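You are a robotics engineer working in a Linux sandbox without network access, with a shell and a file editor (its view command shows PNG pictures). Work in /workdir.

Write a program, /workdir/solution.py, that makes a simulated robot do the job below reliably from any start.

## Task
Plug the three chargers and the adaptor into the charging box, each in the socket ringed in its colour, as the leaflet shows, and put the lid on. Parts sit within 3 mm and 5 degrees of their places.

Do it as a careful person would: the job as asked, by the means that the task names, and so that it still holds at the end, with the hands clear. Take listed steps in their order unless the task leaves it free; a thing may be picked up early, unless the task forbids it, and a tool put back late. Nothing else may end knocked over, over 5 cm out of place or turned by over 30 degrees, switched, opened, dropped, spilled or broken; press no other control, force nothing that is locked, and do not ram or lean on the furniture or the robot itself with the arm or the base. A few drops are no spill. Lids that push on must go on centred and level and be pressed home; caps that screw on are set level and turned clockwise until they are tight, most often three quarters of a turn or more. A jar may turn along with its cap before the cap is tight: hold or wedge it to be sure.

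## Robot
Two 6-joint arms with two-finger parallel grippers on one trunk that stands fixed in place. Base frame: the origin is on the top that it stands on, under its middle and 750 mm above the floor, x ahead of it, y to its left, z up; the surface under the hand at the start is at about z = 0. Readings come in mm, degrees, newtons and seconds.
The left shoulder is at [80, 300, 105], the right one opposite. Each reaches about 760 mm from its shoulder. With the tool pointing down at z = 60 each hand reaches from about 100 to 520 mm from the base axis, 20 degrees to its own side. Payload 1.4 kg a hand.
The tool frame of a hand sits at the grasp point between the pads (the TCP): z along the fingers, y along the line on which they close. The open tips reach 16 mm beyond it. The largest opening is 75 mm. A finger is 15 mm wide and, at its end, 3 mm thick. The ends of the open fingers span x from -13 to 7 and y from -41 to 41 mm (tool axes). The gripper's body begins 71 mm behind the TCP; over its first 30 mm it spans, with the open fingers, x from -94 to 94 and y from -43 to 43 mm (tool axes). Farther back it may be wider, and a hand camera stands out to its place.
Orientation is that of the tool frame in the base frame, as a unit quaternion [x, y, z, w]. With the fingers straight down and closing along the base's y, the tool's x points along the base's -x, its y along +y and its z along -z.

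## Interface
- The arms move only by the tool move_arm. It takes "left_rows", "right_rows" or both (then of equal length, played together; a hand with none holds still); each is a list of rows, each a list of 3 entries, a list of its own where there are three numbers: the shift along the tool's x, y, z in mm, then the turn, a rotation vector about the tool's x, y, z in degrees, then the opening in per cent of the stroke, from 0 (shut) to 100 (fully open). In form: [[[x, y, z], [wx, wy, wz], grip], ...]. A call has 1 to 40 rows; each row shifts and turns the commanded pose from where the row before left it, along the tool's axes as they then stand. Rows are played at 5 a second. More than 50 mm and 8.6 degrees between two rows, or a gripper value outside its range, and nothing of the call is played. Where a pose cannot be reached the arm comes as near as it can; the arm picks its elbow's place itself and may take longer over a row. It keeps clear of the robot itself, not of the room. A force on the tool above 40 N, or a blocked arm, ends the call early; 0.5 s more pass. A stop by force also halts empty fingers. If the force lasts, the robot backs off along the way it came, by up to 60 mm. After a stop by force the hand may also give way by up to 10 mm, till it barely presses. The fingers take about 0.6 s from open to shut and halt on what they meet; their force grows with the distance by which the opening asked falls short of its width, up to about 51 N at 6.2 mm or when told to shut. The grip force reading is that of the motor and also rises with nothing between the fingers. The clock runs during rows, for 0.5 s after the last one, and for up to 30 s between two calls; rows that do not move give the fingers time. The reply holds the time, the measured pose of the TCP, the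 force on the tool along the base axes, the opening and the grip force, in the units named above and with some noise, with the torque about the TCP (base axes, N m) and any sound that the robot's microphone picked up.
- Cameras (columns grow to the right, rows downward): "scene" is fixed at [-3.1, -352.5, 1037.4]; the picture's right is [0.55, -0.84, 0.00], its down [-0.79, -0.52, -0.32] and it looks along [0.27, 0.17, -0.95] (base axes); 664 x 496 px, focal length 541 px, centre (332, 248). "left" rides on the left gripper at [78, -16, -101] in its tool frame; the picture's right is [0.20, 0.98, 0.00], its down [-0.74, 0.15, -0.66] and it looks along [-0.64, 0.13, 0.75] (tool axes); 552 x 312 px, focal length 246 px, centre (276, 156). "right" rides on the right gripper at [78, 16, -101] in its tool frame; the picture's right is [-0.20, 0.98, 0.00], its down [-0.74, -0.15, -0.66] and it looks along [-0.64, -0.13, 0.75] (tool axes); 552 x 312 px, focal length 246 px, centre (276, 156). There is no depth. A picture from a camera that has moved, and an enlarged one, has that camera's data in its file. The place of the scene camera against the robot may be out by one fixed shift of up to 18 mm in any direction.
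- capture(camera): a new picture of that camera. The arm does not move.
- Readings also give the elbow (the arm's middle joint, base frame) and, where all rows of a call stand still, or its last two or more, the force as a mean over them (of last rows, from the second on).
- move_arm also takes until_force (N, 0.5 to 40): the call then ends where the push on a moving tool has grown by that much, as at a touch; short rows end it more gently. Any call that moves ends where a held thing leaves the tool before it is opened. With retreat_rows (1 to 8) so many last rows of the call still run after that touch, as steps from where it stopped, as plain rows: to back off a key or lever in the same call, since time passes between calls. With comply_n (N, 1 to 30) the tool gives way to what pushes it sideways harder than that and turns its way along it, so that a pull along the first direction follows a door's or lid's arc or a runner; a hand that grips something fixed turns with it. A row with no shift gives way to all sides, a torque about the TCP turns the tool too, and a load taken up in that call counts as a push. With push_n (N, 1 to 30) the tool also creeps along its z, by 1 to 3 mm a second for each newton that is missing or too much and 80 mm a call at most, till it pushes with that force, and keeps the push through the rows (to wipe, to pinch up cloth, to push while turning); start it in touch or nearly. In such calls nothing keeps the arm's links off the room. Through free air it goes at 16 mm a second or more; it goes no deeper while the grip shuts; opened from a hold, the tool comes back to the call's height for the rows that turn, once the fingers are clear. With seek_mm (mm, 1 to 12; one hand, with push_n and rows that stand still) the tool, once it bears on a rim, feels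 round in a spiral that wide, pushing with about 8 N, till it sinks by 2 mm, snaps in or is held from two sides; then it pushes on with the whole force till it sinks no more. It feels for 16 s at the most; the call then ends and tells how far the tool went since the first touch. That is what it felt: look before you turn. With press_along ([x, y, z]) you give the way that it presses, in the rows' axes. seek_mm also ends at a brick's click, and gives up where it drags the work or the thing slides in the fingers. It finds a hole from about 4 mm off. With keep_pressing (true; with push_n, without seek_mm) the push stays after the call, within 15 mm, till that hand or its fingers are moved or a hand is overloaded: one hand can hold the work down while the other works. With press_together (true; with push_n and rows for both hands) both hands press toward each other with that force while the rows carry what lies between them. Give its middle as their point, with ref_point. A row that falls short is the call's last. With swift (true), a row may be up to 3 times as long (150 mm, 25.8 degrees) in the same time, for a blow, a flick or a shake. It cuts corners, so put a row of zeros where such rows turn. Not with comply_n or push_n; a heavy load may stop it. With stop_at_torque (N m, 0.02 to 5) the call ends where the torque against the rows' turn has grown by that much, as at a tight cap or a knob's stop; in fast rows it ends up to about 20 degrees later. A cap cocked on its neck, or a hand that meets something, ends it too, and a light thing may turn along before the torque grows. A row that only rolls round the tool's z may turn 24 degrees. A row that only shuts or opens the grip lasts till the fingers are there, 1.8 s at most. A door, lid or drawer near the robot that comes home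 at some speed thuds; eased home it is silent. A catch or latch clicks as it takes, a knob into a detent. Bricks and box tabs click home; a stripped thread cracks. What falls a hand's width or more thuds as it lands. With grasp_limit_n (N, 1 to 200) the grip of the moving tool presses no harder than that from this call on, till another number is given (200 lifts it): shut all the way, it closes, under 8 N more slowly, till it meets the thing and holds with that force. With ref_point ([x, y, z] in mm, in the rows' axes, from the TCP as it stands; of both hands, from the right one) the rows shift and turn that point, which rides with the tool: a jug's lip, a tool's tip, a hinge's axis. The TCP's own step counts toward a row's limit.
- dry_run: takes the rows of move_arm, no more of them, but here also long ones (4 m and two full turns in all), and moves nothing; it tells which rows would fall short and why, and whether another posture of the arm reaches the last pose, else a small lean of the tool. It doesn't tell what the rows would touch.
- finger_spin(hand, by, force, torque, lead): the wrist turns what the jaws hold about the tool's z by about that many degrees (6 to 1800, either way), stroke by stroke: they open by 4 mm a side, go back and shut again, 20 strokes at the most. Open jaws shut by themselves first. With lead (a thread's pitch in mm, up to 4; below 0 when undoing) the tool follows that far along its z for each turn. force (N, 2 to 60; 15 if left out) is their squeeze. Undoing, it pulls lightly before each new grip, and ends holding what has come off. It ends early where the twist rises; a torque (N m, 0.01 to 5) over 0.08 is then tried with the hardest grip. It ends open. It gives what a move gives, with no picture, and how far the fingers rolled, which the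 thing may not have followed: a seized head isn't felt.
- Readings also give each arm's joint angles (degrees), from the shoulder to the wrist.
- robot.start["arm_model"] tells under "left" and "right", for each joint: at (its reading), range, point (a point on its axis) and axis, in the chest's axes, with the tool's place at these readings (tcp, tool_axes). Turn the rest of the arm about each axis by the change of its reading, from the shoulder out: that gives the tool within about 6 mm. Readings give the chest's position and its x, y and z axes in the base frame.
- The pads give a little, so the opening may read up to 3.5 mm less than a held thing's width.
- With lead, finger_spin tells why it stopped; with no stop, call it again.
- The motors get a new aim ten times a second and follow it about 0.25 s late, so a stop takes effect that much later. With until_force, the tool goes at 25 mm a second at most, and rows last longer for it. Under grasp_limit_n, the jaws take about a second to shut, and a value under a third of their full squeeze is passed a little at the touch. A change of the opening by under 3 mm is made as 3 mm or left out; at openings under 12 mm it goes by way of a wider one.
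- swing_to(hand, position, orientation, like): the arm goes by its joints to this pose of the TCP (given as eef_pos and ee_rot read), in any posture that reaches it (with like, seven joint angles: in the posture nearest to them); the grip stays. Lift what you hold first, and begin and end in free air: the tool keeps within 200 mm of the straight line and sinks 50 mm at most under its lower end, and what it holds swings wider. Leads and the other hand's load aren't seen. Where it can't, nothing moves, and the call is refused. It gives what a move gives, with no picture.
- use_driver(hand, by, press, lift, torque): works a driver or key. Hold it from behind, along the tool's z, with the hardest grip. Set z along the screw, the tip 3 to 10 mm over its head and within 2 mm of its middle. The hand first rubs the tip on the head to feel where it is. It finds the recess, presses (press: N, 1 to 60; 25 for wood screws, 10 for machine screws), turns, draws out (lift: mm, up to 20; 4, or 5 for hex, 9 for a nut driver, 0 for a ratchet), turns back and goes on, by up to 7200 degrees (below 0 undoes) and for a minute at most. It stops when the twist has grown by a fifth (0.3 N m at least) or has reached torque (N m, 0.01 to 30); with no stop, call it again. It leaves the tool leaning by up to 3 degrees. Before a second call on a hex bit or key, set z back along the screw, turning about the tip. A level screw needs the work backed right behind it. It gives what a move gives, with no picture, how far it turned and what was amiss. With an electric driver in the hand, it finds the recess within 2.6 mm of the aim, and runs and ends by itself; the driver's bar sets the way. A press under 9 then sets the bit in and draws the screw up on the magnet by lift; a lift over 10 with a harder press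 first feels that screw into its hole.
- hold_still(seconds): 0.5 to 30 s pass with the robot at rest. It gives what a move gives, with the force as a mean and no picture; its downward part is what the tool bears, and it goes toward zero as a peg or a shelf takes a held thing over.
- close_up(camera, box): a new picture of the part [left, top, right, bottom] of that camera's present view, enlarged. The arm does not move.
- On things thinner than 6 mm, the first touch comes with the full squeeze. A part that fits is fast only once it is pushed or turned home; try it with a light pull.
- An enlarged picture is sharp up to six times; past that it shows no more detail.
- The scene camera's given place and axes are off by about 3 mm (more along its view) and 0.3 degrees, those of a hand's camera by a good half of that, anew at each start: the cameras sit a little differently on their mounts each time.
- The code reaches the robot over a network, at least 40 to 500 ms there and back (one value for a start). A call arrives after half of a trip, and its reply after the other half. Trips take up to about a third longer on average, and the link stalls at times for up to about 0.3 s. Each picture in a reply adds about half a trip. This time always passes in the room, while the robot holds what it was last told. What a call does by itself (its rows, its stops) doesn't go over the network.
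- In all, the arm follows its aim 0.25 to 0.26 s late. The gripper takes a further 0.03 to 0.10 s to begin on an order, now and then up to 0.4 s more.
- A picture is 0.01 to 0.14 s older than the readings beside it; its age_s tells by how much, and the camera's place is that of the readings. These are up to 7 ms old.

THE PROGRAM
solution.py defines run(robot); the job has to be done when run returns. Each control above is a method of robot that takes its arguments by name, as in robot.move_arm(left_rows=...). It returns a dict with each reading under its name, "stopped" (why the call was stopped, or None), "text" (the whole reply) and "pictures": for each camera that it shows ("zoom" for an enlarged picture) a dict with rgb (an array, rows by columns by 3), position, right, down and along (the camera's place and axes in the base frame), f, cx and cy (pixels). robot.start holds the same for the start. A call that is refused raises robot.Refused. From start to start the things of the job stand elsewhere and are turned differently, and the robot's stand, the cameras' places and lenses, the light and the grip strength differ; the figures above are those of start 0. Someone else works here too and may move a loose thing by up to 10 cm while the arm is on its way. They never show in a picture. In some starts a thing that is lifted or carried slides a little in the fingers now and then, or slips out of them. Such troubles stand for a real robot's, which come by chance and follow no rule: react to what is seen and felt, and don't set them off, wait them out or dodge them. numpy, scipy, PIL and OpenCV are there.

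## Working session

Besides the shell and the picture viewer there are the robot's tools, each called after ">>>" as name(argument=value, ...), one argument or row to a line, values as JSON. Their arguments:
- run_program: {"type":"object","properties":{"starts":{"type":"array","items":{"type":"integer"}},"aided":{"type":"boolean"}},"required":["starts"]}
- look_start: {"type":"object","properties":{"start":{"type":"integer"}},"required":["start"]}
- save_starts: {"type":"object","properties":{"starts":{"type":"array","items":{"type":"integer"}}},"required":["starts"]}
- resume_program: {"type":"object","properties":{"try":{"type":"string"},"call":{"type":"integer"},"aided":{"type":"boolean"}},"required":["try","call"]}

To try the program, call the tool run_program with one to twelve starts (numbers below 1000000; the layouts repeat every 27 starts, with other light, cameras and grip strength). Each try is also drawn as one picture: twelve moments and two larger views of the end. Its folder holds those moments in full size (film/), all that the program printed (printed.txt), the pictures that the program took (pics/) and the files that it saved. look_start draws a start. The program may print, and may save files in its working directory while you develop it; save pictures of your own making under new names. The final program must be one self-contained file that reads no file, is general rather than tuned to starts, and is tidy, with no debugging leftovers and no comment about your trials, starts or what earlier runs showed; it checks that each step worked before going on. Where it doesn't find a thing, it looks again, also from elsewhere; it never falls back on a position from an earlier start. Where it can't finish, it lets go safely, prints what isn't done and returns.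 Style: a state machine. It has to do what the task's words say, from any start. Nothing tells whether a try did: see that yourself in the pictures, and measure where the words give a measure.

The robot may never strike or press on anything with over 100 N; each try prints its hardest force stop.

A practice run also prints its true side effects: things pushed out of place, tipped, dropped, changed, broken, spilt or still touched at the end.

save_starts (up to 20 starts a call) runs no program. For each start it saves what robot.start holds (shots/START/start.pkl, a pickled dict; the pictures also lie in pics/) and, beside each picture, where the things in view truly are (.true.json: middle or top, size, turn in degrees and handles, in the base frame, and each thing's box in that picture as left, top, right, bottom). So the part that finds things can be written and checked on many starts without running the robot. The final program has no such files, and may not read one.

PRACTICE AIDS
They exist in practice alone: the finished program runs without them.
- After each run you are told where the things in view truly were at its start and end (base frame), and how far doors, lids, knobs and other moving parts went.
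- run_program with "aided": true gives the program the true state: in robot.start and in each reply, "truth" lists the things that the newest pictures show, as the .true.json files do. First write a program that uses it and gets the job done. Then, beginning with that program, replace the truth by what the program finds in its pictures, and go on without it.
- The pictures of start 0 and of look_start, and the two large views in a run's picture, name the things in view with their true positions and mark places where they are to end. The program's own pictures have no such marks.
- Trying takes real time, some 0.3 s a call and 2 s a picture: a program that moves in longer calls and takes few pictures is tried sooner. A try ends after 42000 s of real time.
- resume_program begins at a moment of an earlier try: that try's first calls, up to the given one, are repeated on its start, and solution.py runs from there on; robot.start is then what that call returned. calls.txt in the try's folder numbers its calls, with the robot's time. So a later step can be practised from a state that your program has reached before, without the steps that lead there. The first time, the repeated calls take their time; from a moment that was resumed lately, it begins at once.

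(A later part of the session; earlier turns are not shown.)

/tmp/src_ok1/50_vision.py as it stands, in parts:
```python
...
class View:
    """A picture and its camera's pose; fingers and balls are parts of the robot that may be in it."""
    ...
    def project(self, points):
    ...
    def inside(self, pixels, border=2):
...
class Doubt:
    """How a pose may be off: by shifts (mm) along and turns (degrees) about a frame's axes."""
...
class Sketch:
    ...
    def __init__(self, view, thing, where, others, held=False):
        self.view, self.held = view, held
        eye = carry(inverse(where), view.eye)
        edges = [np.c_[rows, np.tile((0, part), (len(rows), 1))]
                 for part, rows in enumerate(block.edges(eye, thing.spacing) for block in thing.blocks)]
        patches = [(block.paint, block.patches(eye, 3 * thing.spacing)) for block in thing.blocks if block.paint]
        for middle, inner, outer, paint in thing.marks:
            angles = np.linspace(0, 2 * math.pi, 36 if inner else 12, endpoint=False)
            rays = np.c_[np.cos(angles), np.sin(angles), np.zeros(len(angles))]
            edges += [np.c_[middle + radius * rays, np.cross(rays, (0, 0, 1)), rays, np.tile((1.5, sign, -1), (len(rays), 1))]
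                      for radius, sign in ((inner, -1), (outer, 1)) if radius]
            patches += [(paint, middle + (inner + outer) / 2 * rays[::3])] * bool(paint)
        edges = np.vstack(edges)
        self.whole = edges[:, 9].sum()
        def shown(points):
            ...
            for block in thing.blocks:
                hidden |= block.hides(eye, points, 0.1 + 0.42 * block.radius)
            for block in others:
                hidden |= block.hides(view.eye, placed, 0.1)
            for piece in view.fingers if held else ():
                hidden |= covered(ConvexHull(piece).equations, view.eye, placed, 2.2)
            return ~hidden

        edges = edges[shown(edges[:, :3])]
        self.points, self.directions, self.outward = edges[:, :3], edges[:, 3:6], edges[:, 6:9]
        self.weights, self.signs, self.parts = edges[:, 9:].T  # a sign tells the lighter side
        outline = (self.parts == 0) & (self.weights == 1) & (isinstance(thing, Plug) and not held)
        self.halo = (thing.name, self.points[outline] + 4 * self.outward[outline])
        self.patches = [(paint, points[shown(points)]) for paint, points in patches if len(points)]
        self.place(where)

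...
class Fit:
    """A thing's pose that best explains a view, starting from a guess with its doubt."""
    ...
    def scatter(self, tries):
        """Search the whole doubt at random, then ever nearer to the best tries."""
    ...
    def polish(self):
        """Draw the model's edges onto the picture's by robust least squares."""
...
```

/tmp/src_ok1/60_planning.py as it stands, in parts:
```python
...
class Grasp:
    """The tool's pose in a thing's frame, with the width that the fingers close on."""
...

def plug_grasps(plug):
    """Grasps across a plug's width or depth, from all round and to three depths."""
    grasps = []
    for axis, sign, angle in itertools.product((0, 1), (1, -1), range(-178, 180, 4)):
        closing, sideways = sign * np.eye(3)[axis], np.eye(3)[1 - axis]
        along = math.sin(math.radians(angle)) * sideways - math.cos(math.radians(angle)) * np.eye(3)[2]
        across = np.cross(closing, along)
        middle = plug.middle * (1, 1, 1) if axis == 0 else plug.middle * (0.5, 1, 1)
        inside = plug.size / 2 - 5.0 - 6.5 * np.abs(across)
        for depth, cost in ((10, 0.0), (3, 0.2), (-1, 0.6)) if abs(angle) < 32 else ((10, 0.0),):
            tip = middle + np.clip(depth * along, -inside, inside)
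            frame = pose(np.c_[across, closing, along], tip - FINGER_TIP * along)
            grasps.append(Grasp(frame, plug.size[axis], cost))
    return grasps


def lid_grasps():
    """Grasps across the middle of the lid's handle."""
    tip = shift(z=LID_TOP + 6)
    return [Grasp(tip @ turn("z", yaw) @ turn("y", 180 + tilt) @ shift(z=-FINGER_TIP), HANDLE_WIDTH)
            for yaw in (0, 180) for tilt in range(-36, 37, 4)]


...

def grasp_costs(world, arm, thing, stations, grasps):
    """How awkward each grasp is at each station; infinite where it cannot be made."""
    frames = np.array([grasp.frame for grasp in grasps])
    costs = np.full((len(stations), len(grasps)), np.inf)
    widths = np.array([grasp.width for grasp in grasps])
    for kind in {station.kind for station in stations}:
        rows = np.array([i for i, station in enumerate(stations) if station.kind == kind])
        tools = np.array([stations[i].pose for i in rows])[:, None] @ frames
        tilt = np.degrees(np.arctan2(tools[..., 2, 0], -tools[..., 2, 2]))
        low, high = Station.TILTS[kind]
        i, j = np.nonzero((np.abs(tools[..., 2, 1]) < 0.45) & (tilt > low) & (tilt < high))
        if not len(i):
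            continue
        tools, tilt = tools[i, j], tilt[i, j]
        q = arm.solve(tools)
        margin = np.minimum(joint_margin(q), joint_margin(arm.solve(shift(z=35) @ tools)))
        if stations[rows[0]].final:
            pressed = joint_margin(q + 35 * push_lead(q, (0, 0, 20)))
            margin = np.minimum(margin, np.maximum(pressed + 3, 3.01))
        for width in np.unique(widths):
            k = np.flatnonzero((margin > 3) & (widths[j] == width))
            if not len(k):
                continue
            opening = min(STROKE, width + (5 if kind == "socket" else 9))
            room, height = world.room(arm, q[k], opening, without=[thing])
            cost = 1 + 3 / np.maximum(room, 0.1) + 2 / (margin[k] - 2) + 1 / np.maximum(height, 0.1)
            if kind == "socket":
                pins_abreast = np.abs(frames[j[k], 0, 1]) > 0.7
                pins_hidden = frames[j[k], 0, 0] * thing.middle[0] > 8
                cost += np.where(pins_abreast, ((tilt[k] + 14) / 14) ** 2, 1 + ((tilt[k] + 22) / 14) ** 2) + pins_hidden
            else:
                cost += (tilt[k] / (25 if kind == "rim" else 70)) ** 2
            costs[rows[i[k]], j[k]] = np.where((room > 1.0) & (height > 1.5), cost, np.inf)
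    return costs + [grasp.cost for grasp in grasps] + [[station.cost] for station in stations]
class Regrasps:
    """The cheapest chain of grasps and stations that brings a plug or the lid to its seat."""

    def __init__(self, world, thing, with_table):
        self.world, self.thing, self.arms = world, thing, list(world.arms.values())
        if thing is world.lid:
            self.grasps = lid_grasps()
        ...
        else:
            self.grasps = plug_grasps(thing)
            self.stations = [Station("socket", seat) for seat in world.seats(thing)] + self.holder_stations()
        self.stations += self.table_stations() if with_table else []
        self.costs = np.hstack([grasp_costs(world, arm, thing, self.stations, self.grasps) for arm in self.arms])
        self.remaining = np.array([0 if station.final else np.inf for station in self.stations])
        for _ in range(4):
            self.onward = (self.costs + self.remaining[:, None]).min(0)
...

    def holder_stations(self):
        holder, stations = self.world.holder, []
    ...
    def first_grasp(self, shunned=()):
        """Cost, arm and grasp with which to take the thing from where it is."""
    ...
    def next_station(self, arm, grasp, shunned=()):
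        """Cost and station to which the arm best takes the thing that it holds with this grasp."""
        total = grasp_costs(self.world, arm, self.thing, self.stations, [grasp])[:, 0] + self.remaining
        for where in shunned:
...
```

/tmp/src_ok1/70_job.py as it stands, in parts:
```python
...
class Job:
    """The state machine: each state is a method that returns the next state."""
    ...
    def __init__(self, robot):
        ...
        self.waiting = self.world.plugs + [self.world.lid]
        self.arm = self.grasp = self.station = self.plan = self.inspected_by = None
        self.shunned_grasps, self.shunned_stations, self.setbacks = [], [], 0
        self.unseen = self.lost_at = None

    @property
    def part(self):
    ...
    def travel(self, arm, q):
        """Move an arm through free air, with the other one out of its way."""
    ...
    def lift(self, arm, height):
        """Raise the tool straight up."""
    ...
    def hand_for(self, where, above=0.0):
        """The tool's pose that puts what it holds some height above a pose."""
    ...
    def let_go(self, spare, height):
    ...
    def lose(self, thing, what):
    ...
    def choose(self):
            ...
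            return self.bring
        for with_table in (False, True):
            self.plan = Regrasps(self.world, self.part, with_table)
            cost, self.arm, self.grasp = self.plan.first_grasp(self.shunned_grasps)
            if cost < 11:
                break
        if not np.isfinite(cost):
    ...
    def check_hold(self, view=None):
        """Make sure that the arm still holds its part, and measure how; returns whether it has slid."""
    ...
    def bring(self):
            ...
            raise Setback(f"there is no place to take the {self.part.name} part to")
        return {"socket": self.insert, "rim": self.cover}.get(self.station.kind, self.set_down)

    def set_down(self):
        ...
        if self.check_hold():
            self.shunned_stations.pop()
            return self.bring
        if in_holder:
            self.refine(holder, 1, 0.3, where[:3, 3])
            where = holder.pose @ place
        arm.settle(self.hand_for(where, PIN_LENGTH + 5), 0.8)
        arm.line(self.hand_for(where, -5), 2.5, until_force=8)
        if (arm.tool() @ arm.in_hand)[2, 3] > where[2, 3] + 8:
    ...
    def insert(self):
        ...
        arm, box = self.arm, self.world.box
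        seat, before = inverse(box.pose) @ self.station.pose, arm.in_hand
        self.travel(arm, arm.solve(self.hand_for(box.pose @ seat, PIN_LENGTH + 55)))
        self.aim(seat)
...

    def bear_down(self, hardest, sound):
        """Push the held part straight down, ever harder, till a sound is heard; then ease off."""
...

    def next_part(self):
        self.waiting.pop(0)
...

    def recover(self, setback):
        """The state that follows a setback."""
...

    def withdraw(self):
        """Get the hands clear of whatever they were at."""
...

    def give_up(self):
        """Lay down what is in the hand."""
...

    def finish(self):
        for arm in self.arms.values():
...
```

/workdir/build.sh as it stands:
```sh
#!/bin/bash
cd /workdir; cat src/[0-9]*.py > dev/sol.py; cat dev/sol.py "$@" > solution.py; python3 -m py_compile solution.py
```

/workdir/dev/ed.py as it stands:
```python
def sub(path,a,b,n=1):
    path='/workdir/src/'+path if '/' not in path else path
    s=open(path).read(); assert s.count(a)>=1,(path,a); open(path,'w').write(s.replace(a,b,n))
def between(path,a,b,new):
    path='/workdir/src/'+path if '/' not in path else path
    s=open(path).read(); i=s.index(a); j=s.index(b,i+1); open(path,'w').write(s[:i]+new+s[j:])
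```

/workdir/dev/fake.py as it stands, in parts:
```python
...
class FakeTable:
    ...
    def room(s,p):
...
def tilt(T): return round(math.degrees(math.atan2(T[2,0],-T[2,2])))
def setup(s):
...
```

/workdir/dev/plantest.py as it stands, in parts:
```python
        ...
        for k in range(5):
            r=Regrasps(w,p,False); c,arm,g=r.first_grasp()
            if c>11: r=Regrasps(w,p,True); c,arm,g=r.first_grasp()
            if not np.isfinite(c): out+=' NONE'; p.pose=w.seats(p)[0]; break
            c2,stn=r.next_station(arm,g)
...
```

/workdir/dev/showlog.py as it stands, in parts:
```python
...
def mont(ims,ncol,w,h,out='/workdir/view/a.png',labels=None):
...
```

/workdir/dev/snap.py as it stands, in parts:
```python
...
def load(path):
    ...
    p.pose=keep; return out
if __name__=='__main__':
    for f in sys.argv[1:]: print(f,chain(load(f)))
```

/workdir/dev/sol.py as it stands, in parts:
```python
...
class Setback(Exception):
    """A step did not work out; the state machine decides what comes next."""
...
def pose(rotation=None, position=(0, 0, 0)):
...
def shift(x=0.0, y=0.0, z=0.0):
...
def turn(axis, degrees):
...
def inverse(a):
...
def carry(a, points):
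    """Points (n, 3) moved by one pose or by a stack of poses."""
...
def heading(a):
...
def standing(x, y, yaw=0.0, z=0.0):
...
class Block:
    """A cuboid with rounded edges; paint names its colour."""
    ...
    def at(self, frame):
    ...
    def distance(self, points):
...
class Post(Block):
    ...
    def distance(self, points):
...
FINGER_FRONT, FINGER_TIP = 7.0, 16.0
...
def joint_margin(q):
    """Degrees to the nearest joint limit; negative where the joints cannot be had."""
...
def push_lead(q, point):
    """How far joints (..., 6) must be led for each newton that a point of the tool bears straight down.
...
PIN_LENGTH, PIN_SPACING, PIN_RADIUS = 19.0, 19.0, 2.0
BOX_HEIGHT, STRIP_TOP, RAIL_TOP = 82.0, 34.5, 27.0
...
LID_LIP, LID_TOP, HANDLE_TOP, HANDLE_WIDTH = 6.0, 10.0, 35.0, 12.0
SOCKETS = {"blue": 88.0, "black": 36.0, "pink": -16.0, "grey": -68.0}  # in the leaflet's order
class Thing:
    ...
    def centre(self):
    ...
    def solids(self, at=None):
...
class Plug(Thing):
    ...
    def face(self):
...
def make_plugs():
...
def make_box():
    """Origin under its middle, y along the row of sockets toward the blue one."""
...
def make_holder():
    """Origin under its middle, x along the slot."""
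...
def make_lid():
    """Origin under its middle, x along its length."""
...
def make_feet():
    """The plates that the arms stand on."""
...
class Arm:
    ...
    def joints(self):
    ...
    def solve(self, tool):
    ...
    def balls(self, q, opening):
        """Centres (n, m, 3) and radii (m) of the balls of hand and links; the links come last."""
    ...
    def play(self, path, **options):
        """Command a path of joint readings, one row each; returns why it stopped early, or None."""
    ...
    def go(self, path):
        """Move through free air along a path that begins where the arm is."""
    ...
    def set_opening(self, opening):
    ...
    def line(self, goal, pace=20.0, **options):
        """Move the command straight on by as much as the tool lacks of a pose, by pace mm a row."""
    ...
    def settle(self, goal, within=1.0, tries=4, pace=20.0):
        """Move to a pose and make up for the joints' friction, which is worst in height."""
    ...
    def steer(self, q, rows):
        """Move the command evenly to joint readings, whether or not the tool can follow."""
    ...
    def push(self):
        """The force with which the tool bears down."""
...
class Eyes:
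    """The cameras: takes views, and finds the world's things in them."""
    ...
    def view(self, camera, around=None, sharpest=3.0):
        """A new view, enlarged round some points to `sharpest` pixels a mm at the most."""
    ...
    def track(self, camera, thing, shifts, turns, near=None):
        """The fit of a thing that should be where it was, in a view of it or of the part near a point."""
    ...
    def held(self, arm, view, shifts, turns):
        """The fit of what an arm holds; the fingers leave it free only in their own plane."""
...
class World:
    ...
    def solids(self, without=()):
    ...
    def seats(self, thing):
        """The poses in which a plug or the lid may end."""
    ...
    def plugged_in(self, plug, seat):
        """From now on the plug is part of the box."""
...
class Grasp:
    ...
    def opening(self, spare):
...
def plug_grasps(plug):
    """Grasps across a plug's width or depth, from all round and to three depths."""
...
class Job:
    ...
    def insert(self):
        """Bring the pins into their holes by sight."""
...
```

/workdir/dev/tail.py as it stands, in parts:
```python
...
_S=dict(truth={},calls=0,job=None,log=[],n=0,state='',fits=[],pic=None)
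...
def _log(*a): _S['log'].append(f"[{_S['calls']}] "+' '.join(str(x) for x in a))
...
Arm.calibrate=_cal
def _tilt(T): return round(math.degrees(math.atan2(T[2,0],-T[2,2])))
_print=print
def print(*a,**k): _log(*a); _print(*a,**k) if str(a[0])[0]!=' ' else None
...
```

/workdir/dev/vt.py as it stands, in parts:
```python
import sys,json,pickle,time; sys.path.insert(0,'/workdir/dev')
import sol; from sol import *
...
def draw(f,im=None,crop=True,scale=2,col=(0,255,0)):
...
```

View /workdir/view/m.png

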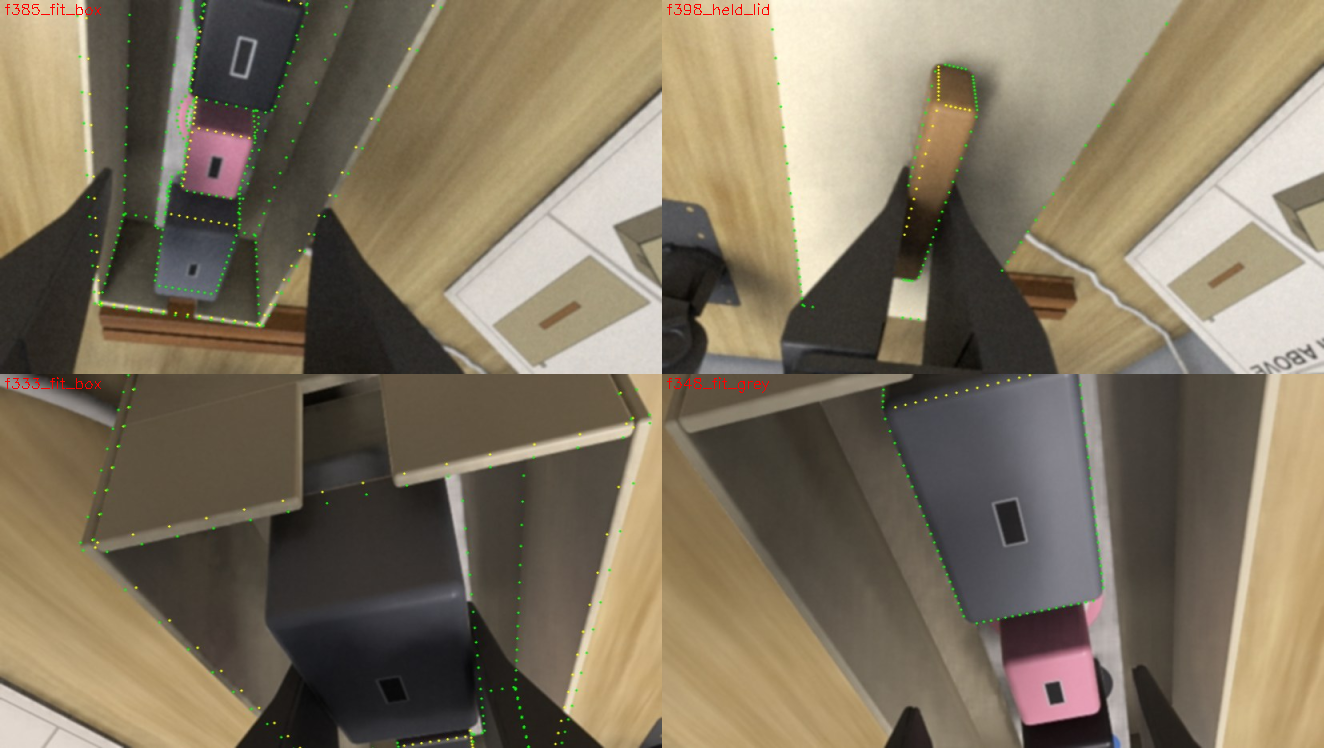

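```bash
cd /workdir && python3 - <<'E'
import sys; sys.path.insert(0,'/workdir/dev')
from ed import *
sub('50_vision.py','''        edges = [np.c_[rows, np.tile((0, part), (len(rows), 1))]
                 for part, rows in enumerate(block.edges(eye, thing.spacing) for block in thing.blocks)]
''','''        spacing = max(2.0, thing.spacing * min(np.linalg.norm(eye) / 400, 1))
        edges = [np.c_[rows, np.tile((0, part), (len(rows), 1))]
                 for part, rows in enumerate(block.edges(eye, spacing) for block in thing.blocks)]
''')
sub('50_vision.py','''        edges = edges[shown(edges[:, :3])]
''','''        edges = edges[view.inside(view.project(carry(where, edges[:, :3])), -50)]
        edges = edges[shown(edges[:, :3])]
''')
E
cat > dev/refit.py <<'E'
import sys,glob; sys.path.insert(0,'/workdir/dev')
from vt import *
import snap,sol
np.set_printoptions(precision=1,suppress=True,linewidth=170)
def fits(run,name=None,calls=None):
    S=sorted(glob.glob(f'/workdir/{run}/snap_*.bin'),key=lambda p:int(p.split('snap_')[1].split('_')[0]))
    for f in pickle.load(open(f'/workdir/{run}/fits.pkl','rb')):
        if (name and f['name']!=name) or (calls and f['call'] not in calls): continue
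        T={t.name:t for t in make_plugs()+[make_box(),make_holder(),make_lid(),make_feet()]}[f['name']]
        if f['name']=='box': T.blocks+=snap.load([s for s in S if int(s.split('snap_')[1].split('_')[0])<f['call']][-1]).world.box.blocks[5:]
        f['thing']=T; f['view']=View(f['pic'],f['cam'],f['wood'],f['fingers'],f['balls']); f['oth']=[Block(-h,h,r,None,fr) for h,r,fr in f['others']]
        f['d']=Doubt(np.eye(4),1,1); f['d'].parts=f['doubt']; yield f
def again(f,tries=900): return Fit(f['view'],f['thing'],f['start'],f['d'],f['oth'],f['held']).scatter(tries).polish()
def err(f,P):
    t=f['truth']; th=f['thing']
    if t is None: return None
    return carry(P,(th.middle[0],0,(th.size[2]-19)/2))-t['centre'] if isinstance(th,Plug) else np.r_[P[:3,3]-np.array(t['centre'])*[1,1,0],(heading(P)-t['yaw']+45)%90-45]
if __name__=='__main__':
    ims=[];lab=[]
    for f in fits(sys.argv[1],sys.argv[2],[int(c) for c in sys.argv[3:]]):
        g=again(f); print(f['call'],'old',err(f,f['pose']),'new',err(f,g.pose),'m%.2f'%g.merit,np.round(g.edges(),2).tolist()); ims.append(draw(g,crop=False)); lab.append(f['call'])
    mont(ims[-6:],2,690,390,labels=lab[-6:])
E
./build.sh; python3 dev/refit.py runs/022_start1 box; python3 dev/refit.py runs/024_start1 box 385
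```

```text
325 old [-0.3  1.1 -0.1  0.6] new [-0.4  1.  -0.1  0.5] m0.40 [188.7, 0.85]
329 old [-0.2  0.6 -0.5  0.5] new [-0.2  0.6 -0.5  0.5] m0.29 [156.8, 0.75]
333 old [-0.   0.1 -0.9  0.5] new [ 0.1  0.3 -0.5  0.5] m0.31 [138.0, 0.75]
337 old [-1.4  0.8 -1.4  0.8] new [-1.5  0.8 -1.5  0.8] m0.32 [148.4, 0.75]
340 old [-1.2  0.4 -1.7  0.8] new [-1.2  0.4 -1.7  0.8] m0.21 [135.1, 0.73]
356 old [-2.  -1.3  0.3  0.2] new [-2.  -0.8  0.8  0.1] m0.45 [442.3, 0.79]
385 old [-2.  -0.8  0.9  0. ] new [-2.  -0.7  1.   0.1] m0.44 [456.8, 0.74]
```

View /workdir/view/a.png

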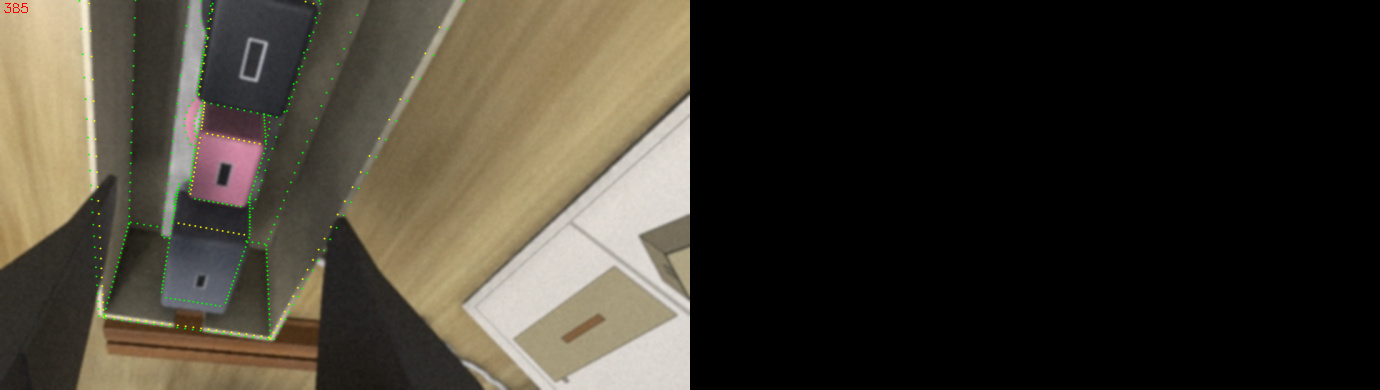

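```bash
cd /workdir && cat > /tmp/a.py <<'E'
import sys; sys.path.insert(0,'/workdir/dev')
from refit import *
ims=[]
for run,c in (('runs/024_start1',385),('runs/022_start1',356)):
  for f in fits(run,'box',[c]):
    T=f['thing']; print([b.frame[:3,3] for b in T.blocks[5:]]); T.blocks=T.blocks[:5]+[p.blocks[0].at(standing(0,SOCKETS[p.name],90,STRIP_TOP)) for p in make_plugs()]
    g=again(f); print(err(f,g.pose),g.merit,g.edges()); ims.append(draw(g,crop=False))
mont(ims,2,690,390)
E
python3 /tmp/a.py
```

```text
[array([-0.3, 87.4, 51.2]), array([ 0.2, 35.8, 55.5]), array([  0.1, -15.3,  54.3]), array([  0.3, -84. ,  53.3])]
[-1.9 -1.   0.8  0. ] 0.43598311069630735 [np.float64(459.20000000000005), np.float64(0.7340224629408927)]
[array([-0.3, 87.4, 51.2]), array([ 0.2, 35.8, 55.5]), array([  0.1, -15.3,  54.3]), array([  0.3, -84. ,  53.3])]
[-2.  -1.   0.6  0.1] 0.4533797937509554 [np.float64(440.8), np.float64(0.7968722047941463)]
```

View /workdir/view/a.png

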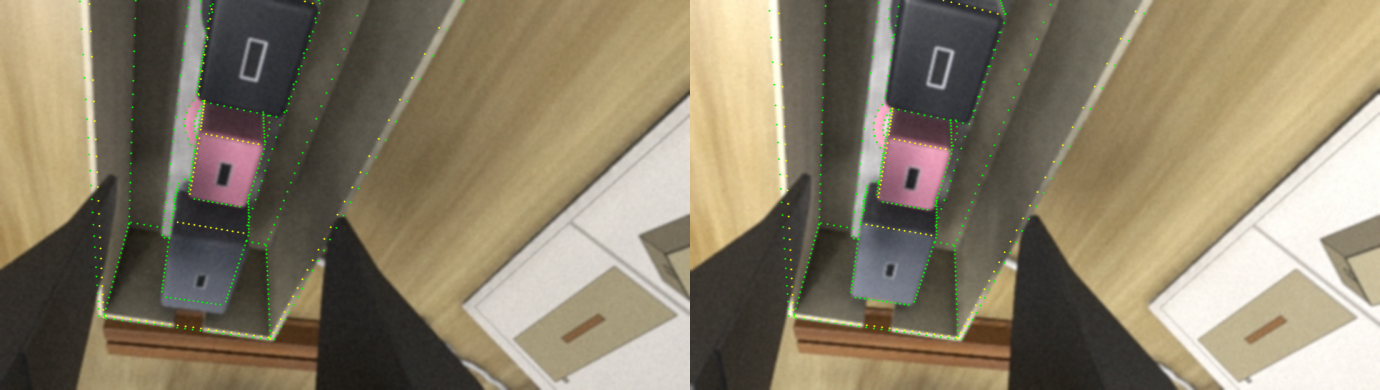

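```bash
cd /workdir && python3 - <<'E'
import sys; sys.path.insert(0,'/workdir/dev')
from ed import *
sub('70_job.py','''        self.arm = self.grasp = self.station = self.plan = self.inspected_by = None
''','''        self.arm = self.grasp = self.station = self.seat = self.plan = self.inspected_by = None
''')
sub('70_job.py','''        return {"socket": self.insert''','''        self.seat = inverse(self.world.box.pose) @ self.station.pose
        return {"socket": self.insert''')
sub('70_job.py','''        seat, before = inverse(box.pose) @ self.station.pose, arm.in_hand
''','''        seat, before = self.seat, arm.in_hand
''')
between('70_job.py','    def bear_down(','    def next_part','''    def bear_down(self, hardest):
        """Push the held part straight down, ever harder or till it snaps in; then ease off."""
        arm = self.arm
        rest, lead, force = arm.aimed, push_lead(arm.joints(), arm.in_hand[:3, 3]), 0.0
        while "snap" not in self.link.sounds and arm.push() < hardest - 2 and force < 1.7 * hardest:
            force += min(8, 1.2 * (hardest - arm.push()))
            if arm.steer(rest + force * lead, 4):
                return
        arm.steer(rest, 6)

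    def push_home(self):
        """Push the plug till it snaps in, leaning it another way for each try."""
        arm, box = self.arm, self.world.box
        for lean in (None, turn("x", 2), turn("x", -2), turn("y", 2), turn("y", -2)):
            if lean is not None:
                arm.line(self.hand_for(box.pose @ self.seat @ lean), 3)
            self.bear_down(self.HARDEST_PUSH)
            if "snap" in self.link.sounds:
                break
        self.let_go(2.5, 45)
        return self.check_plug

    def check_plug(self):
        """See that the plug stands in its socket, all the way down."""
        plug, box = self.part, self.world.box
        plug.pose = box.pose @ self.seat
        fit = self.eyes.track(self.arm.side, plug, (0.5, 0.5, 4), 1.0)
        proud = (fit.pose - plug.pose)[2, 3]
        if fit.edges()[1] < 0.5:
            self.lose(plug, "is not in its socket")
        if proud > (4.0 if "snap" in self.link.sounds else 1.5):
            return self.press_top
        self.world.plugged_in(plug, self.seat)
        return self.next_part

    def press_top(self):
        """Press a plug that stands proud of its socket home with the shut fingers."""
        arm, plug = self.arm, self.part
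        self.count_setback(f"the {plug.name} plug does not go home")
        top = carry(plug.pose, (0, 0, plug.size[2]))
        tool = pose(arm.tool()[:3, :3], top) @ shift(z=-FINGER_TIP)
        self.lift(arm, 20)
        arm.set_opening(0)
        arm.settle(shift(z=PIN_LENGTH + 8) @ tool, 1.0)
        arm.line(tool, 3, until_force=8)
        arm.in_hand = shift(z=FINGER_TIP)
        self.bear_down(self.HARDEST_PUSH)
        self.lift(arm, 30)
        arm.set_opening(self.grasp.opening(4.5))
        return self.check_plug

    def rock(self, reach):
        """Slide the lid to and fro over the rim under a light push, so that its lip can drop in."""
        arm = self.arm
        lead = 8 * push_lead(arm.joints(), arm.in_hand[:3, 3])
        ways = [(0, 0), (0, 1), (0, -1), (0, 0), (1, 0), (-1, 0), (0, 0)]
        shifts = np.array([pose(None, self.station.pose[:3, :2] @ way * reach) for way in ways])
        corners = [arm.aimed, *(arm.solve(shifts @ arm.tool(arm.aimed)) + lead), arm.aimed]
        arm.play(np.vstack([np.linspace(a, b, 6)[1:] for a, b in zip(corners[:-1], corners[1:])]))

    def lid_miss(self, where):
        """How far a pose of the lid lies beside its seat, and how high its highest corner is over it."""
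        plate = self.world.lid.blocks[0].corners()
        misses = carry(where, plate) - carry(self.station.pose, plate)
        return np.linalg.norm(misses.mean(0)[:2]), misses[:, 2].mean(), misses[:, 2].max()

    def cover(self):
        """Lower the lid onto the box, work its lip inside the rim and press it home."""
        arm, where = self.arm, self.station.pose
        self.link.sounds = ""
        self.travel(arm, arm.solve(self.hand_for(where, 45)))
        if self.check_hold():
            return self.bring
        for reach in (5, 7, 9):
            arm.settle(self.hand_for(where, 25), 1.5, 2, 8)
            self.check_hold()
            arm.settle(self.hand_for(where, LID_LIP + 5), 0.6, 4, 5)
            arm.line(self.hand_for(where, 2), 3, until_force=10)
            arm.line(self.hand_for(where, 0), 3, until_force=10)
            self.rock(reach)
            aside, height, _ = self.lid_miss(arm.tool() @ arm.in_hand)
            if aside < 4 and height < 1.5:
                break
            if reach < 9:
                self.lift(arm, 20)
        self.bear_down(20)
        self.let_go(8, 30)
        return self.check_lid

    def check_lid(self):
        """See that the lid lies on the box, centred and level."""
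        lid = self.part
        fit = self.eyes.track(self.arm.side, lid, (2, 2, 2.5), (1.5, 0.8, 0.8))
        if fit.merit < Eyes.FAINT:
            self.lose(lid, "is not on the box")
        lid.pose = fit.pose
        aside, _, highest = self.lid_miss(lid.pose)
        if aside > 4.5 or highest > 3.8:
            raise Setback("the lid does not lie flat on the box")
        return self.next_part

''')
between('70_job.py','    def recover(','    def withdraw','''    def count_setback(self, what):
        """Count a try that is made again without a new beginning."""
        self.setbacks += 1
        if self.setbacks >= self.PATIENCE:
            raise Setback(what)

    def recover(self, setback):
        """The state that follows a setback."""
        self.inspected_by = None
        if self.setbacks < self.PATIENCE:
            self.setbacks += 1
            return self.withdraw
        print(f"Giving up: {setback}.")
        return self.last_resorts.pop(0)

''')
sub('70_job.py','''        self.unseen = self.lost_at = None
''','''        self.unseen = self.lost_at = None
        self.last_resorts = [self.put_back, self.lay_down, self.report]
''')
between('70_job.py','    def give_up(','    def finish','''    def put_back(self):
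        """Return what is in the hand to where it was taken."""
        arm = self.arm
        self.withdraw()
        if arm and arm.held:
            self.travel(arm, arm.solve(self.hand_for(arm.held.pose, 35)))
        return self.lay_down

    def lay_down(self):
        """Lower what is in the hand onto whatever lies under it, and let go."""
        arm = self.arm
        if arm and arm.held:
            lowest = arm.held.corners(arm.tool() @ arm.in_hand)[:, 2].min()
            arm.line(shift(z=-lowest - 5) @ arm.tool(), 4, until_force=6)
            self.let_go(4.5, 60)
        return self.finish

''')
sub('70_job.py','''        self.shunned_stations.pop()
        self.let_go(4.5, 45)
        part.pose = where
''','''        self.shunned_stations.pop()
        self.let_go(4.5, 45)
        part.pose = where
        self.setbacks += 0.5
        if self.setbacks > self.PATIENCE:
            raise Setback(f"the {part.name} part gets no nearer to its place")
''')
sub('/workdir/dev/tail.py',"def _tilt(T)","""_olm=Job.lid_miss
def _lm(s,w):
    r=_olm(s,w); _log('   lid_miss',np.array(r),_S['truth']['charging box lid']['centre'],_S['truth']['charging box']['centre']); return r
Job.lid_miss=_lm
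def _tilt(T)""")
E
./build.sh; cat > dev/why.py <<'E'
from fake import *
import cv2
cells=[]
for a in sys.argv[1:]:
    s,n=a.split(':'); s=int(s)
    w,arms=setup(s); p=[p for p in w.plugs if p.name==n][0]
    for o in w.plugs[:w.plugs.index(p)]: w.plugged_in(o,inverse(w.box.pose)@w.seats(o)[0])
    G=plug_grasps(p); best=[]
    for arm in arms.values():
        T=p.pose@np.array([g.frame for g in G]); q=arm.solve(T); m=np.minimum(joint_margin(q),joint_margin(arm.solve(shift(z=35)@T)))
        for k in np.flatnonzero((m>-6)&(np.abs(T[:,2,1])<.45)&(T[:,2,2]<-.4)):
            r,h=w.room(arm,q[k],G[k].opening(4.5),[p])
            P,R=arm.balls(q[k],G[k].opening(4.5)); D=np.array([b.distance(P[0,:-6])-R[:-6] for b in w.solids([p])]); i,j=np.unravel_index(D.argmin(),D.shape)
            best.append((round(min(r[0],h[0],m[k]-2),1),arm.side,G[k].width,tilt(T[k]),'m',round(m[k]),'r',round(r[0],1),round(D.min(),1),'blk',w.solids([p])[i].frame[:3,3].round().tolist(),'ball',carry(inverse(T[k]),P[0,j]).round().tolist(),np.degrees(q[k]).round().tolist()))
    print(s,n,p.centre(),heading(p.pose),p.face()); [print('  ',str(b).replace('np.float64','').replace('np.int64','')) for b in sorted(best)[::-1][:3]]
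    im=np.full((450,450,3),255,np.uint8); c=p.centre()
    for b in w.solids():
        uv=((c[:2]-b.corners()[:,:2])[:,::-1]*1.1+225).astype(np.int32); cv2.polylines(im,[cv2.convexHull(uv)],True,(0,0,0))
    cv2.putText(im,f'{s} {n}',(5,15),0,.5,(0,0,255)); cells.append(im)
cv2.imwrite('/workdir/view/a.png',np.hstack(cells))
E
cd dev; python3 why.py 8:pink 15:black 15:pink
```

```text
8 pink [ 154.1 -249.9   14. ] 59.00000000000001 back
   ((0.2), 'right', (36), -20, 'm', 18, 'r', (0.2), (0.2), 'blk', [60.0, -300.0, 105.0], 'ball', [-7.0, -30.0, -80.0], [37.0, -44.0, 64.0, 62.0, -18.0, 67.0])
   ((-1.7), 'right', (36), -16, 'm', 19, 'r', (-1.7), (-1.7), 'blk', [216.0, -120.0, 41.0], 'ball', [-66.0, 33.0, -54.0], [30.0, -42.0, 63.0, 61.0, -14.0, 61.0])
   ((-2.3), 'right', (36), -24, 'm', 17, 'r', (-2.3), (-2.3), 'blk', [60.0, -300.0, 105.0], 'ball', [-7.0, -30.0, -80.0], [44.0, -44.0, 65.0, 63.0, -23.0, 73.0])
15 black [ 186.4 -209.5   19. ] 99.0 back
   ((-0.1), 'right', (40), -44, 'm', 12, 'r', (-0.1), (-0.1), 'blk', [320.0, -169.0, 16.0], 'ball', [-10.0, 26.0, 9.0], [63.0, -57.0, 73.0, 44.0, -34.0, 45.0])
   ((-0.1), 'right', (40), -48, 'm', 10, 'r', (-0.1), (-0.1), 'blk', [320.0, -169.0, 16.0], 'ball', [-10.0, 26.0, 9.0], [69.0, -60.0, 75.0, 46.0, -40.0, 49.0])
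   ((-0.2), 'right', (40), -40, 'm', 13, 'r', (-0.2), (-0.2), 'blk', [320.0, -169.0, 16.0], 'ball', [-10.0, 26.0, 9.0], [57.0, -54.0, 72.0, 44.0, -29.0, 41.0])
15 pink [302.2 -96.2  14. ] 119.99999999999999 back
   ((1.8), 'right', (36), -36, 'm', 35, 'r', (1.8), (1.8), 'blk', [320.0, -141.0, 16.0], 'ball', [3.0, -26.0, -12.0], [43.0, -7.0, 50.0, 11.0, -7.0, 10.0])
   ((1.4), 'left', (36), -36, 'm', 3, 'r', (1.8), (1.8), 'blk', [320.0, -141.0, 16.0], 'ball', [3.0, -26.0, -12.0], [-67.0, 50.0, -32.0, 77.0, 36.0, -98.0])
   ((1.0), 'right', (36), -40, 'm', 31, 'r', (1.0), (1.0), 'blk', [320.0, -141.0, 16.0], 'ball', [4.0, -26.0, -12.0], [43.0, -9.0, 54.0, 6.0, -8.0, 10.0])
```

View /workdir/view/a.png

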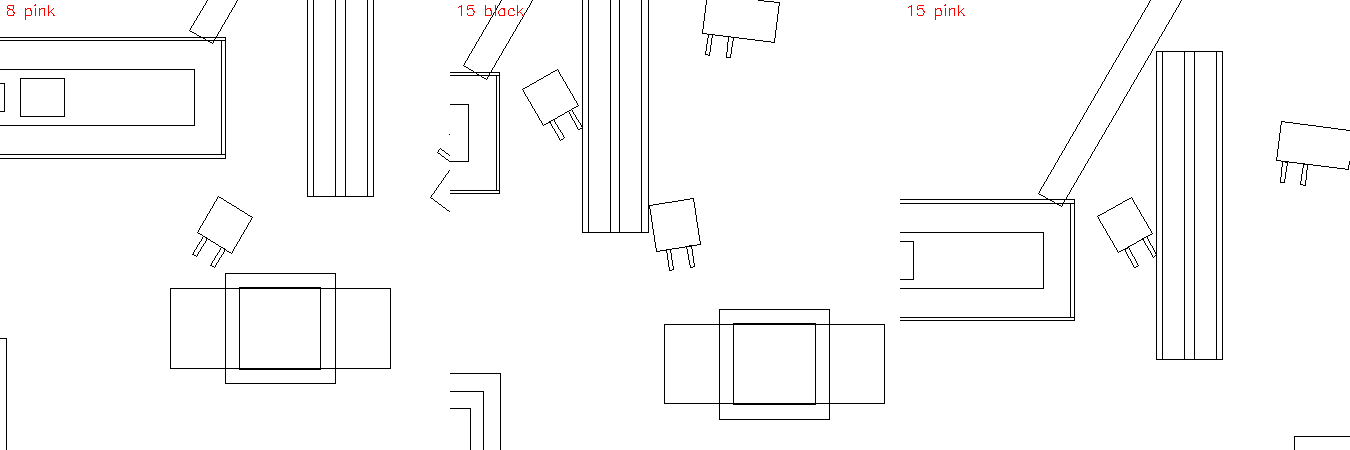

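```bash
cd /workdir && python3 - <<'E'
import sys; sys.path.insert(0,'/workdir/dev')
from ed import *
between('60_planning.py','def plug_grasps(plug):','def lid_grasps','''def plug_grasps(plug, cramped):
    """Grasps across a plug's width or depth, from all round; where it is cramped, also by its edge."""
    grasps = []
    for axis, sign, angle in itertools.product((0, 1), (1, -1), range(-178, 180, 4)):
        closing, sideways = sign * np.eye(3)[axis], np.eye(3)[1 - axis]
        along = math.sin(math.radians(angle)) * sideways - math.cos(math.radians(angle)) * np.eye(3)[2]
        across = np.cross(closing, along)
        middle = plug.middle * (1, 1, 1) if axis == 0 else plug.middle * (0.5, 1, 1)
        inside = plug.size / 2 - 5.0 - 6.5 * np.abs(across)
        places = [(10, 0, 0.0)] + [(3, 0, 0.2), (-1, 0, 0.6)] * (abs(angle) < 32)
        places += [(0, 0, 1.0), (2, -8, 1.5), (2, 8, 1.5)] * cramped
        for depth, aside, cost in places:
            tip = middle + np.clip(depth * along + aside * across, -inside, inside)
            frame = pose(np.c_[across, closing, along], tip - FINGER_TIP * along)
            grasps.append(Grasp(frame, plug.size[axis], cost))
    return grasps


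''')
sub('60_planning.py','''def grasp_costs(world, arm, thing, stations, grasps):
    """How awkward each grasp is at each station; infinite where it cannot be made."""
''','''def grasp_costs(world, arm, thing, stations, grasps, leeway=0.0):
    """How awkward each grasp is at each station; infinite where it cannot be made.

    Leeway (mm and degrees) is taken off the margins that are kept to the things and the joints' limits.
    """
''')
sub('60_planning.py','''arm.solve(shift(z=35) @ tools)))
''','''arm.solve(shift(z=35) @ tools))) + leeway / 2
''')
sub('60_planning.py','''            cost = 1 + 3 / np.maximum(room, 0.1)''','''            room = room + leeway
            cost = 1 + 3 / np.maximum(room, 0.1)''')
sub('60_planning.py','''    def __init__(self, world, thing, with_table):
        self.world, self.thing, self.arms = world, thing, list(world.arms.values())
''','''    EFFORTS = ((False, 0.0, 11), (True, 0.0, 19), (True, 3.0, np.inf))  # by way of the table, leeway, fair cost

    def __init__(self, world, thing, with_table, leeway):
        self.world, self.thing, self.arms, self.leeway = world, thing, list(world.arms.values()), leeway
''')
sub('60_planning.py','plug_grasps(thing)','plug_grasps(thing, leeway > 0)')
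sub('60_planning.py','''        self.costs = np.hstack([grasp_costs(world, arm, thing, self.stations, self.grasps) for arm in self.arms])
''','''        self.costs = np.hstack([self.costs_for(arm, self.stations, self.grasps) for arm in self.arms])
''')
sub('60_planning.py','''    def holder_stations''','''    def costs_for(self, arm, stations, grasps):
        return grasp_costs(self.world, arm, self.thing, stations, grasps, self.leeway)

    def holder_stations''')
sub('60_planning.py','''np.hstack([
            grasp_costs(self.world, arm, self.thing, here, self.grasps)[0] for arm in self.arms])''','''np.hstack([self.costs_for(arm, here, self.grasps)[0] for arm in self.arms])''')
sub('60_planning.py','grasp_costs(self.world, arm, self.thing, self.stations, [grasp])','self.costs_for(arm, self.stations, [grasp])')
sub('70_job.py','''        for with_table in (False, True):
            self.plan = Regrasps(self.world, self.part, with_table)
            cost, self.arm, self.grasp = self.plan.first_grasp(self.shunned_grasps)
            if cost < 11:
''','''        for with_table, leeway, fair in Regrasps.EFFORTS:
            self.plan = Regrasps(self.world, self.part, with_table, leeway)
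            cost, self.arm, self.grasp = self.plan.first_grasp(self.shunned_grasps)
            if cost < fair:
''')
sub('70_job.py','''        for with_table in (False, True):
            self.plan = Regrasps(self.world, self.part, with_table)
            cost, self.station = self.plan.next_station(self.arm, grasp, self.shunned_stations)
            if cost < 10:
''','''        for with_table, leeway, fair in Regrasps.EFFORTS:
            self.plan = Regrasps(self.world, self.part, with_table, leeway)
            cost, self.station = self.plan.next_station(self.arm, grasp, self.shunned_stations)
            if cost < fair - 1.5:
''')
sub('/workdir/dev/plantest.py','''            r=Regrasps(w,p,False); c,arm,g=r.first_grasp()
            if c>11: r=Regrasps(w,p,True); c,arm,g=r.first_grasp()
''','''            for wt,lw,fair in Regrasps.EFFORTS:
                r=Regrasps(w,p,wt,lw); c,arm,g=r.first_grasp()
                if c<fair: break
            out+='*'*(lw>0)
''')
sub('/workdir/dev/snap.py','Regrasps(w,p,True)','Regrasps(w,p,True,0)')
E
./build.sh dev/tail.py; cd dev; python3 plantest.py 8 15
```

```text
8 by-120: |blu(12) RW-8>t-8 RW36>h-54 RW-14>s-14 |bla(11) RW-4>t-4 RW36>h-54 RW-14>s-14 |pin*(13) RW-20>t-20 RW36>h-54 RW-14>s-14 |gre(9) RW36>h-54 RT-22>s-22 |lid(3) R-12>r-12 30s
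15 by80: |blu(12) LW4>t4 RW-48>h42 LW-18>s-18 |bla*(12) RW-28>t-28 RW36>h-54 RW-18>s-18 |pin(14) RW-36>t-36 RW36>h-54 RW-14>s-14 |gre(12) RW0>t0 RW-48>h42 LT-26>s-26 |lid(3) L-4>r-4 35s
```

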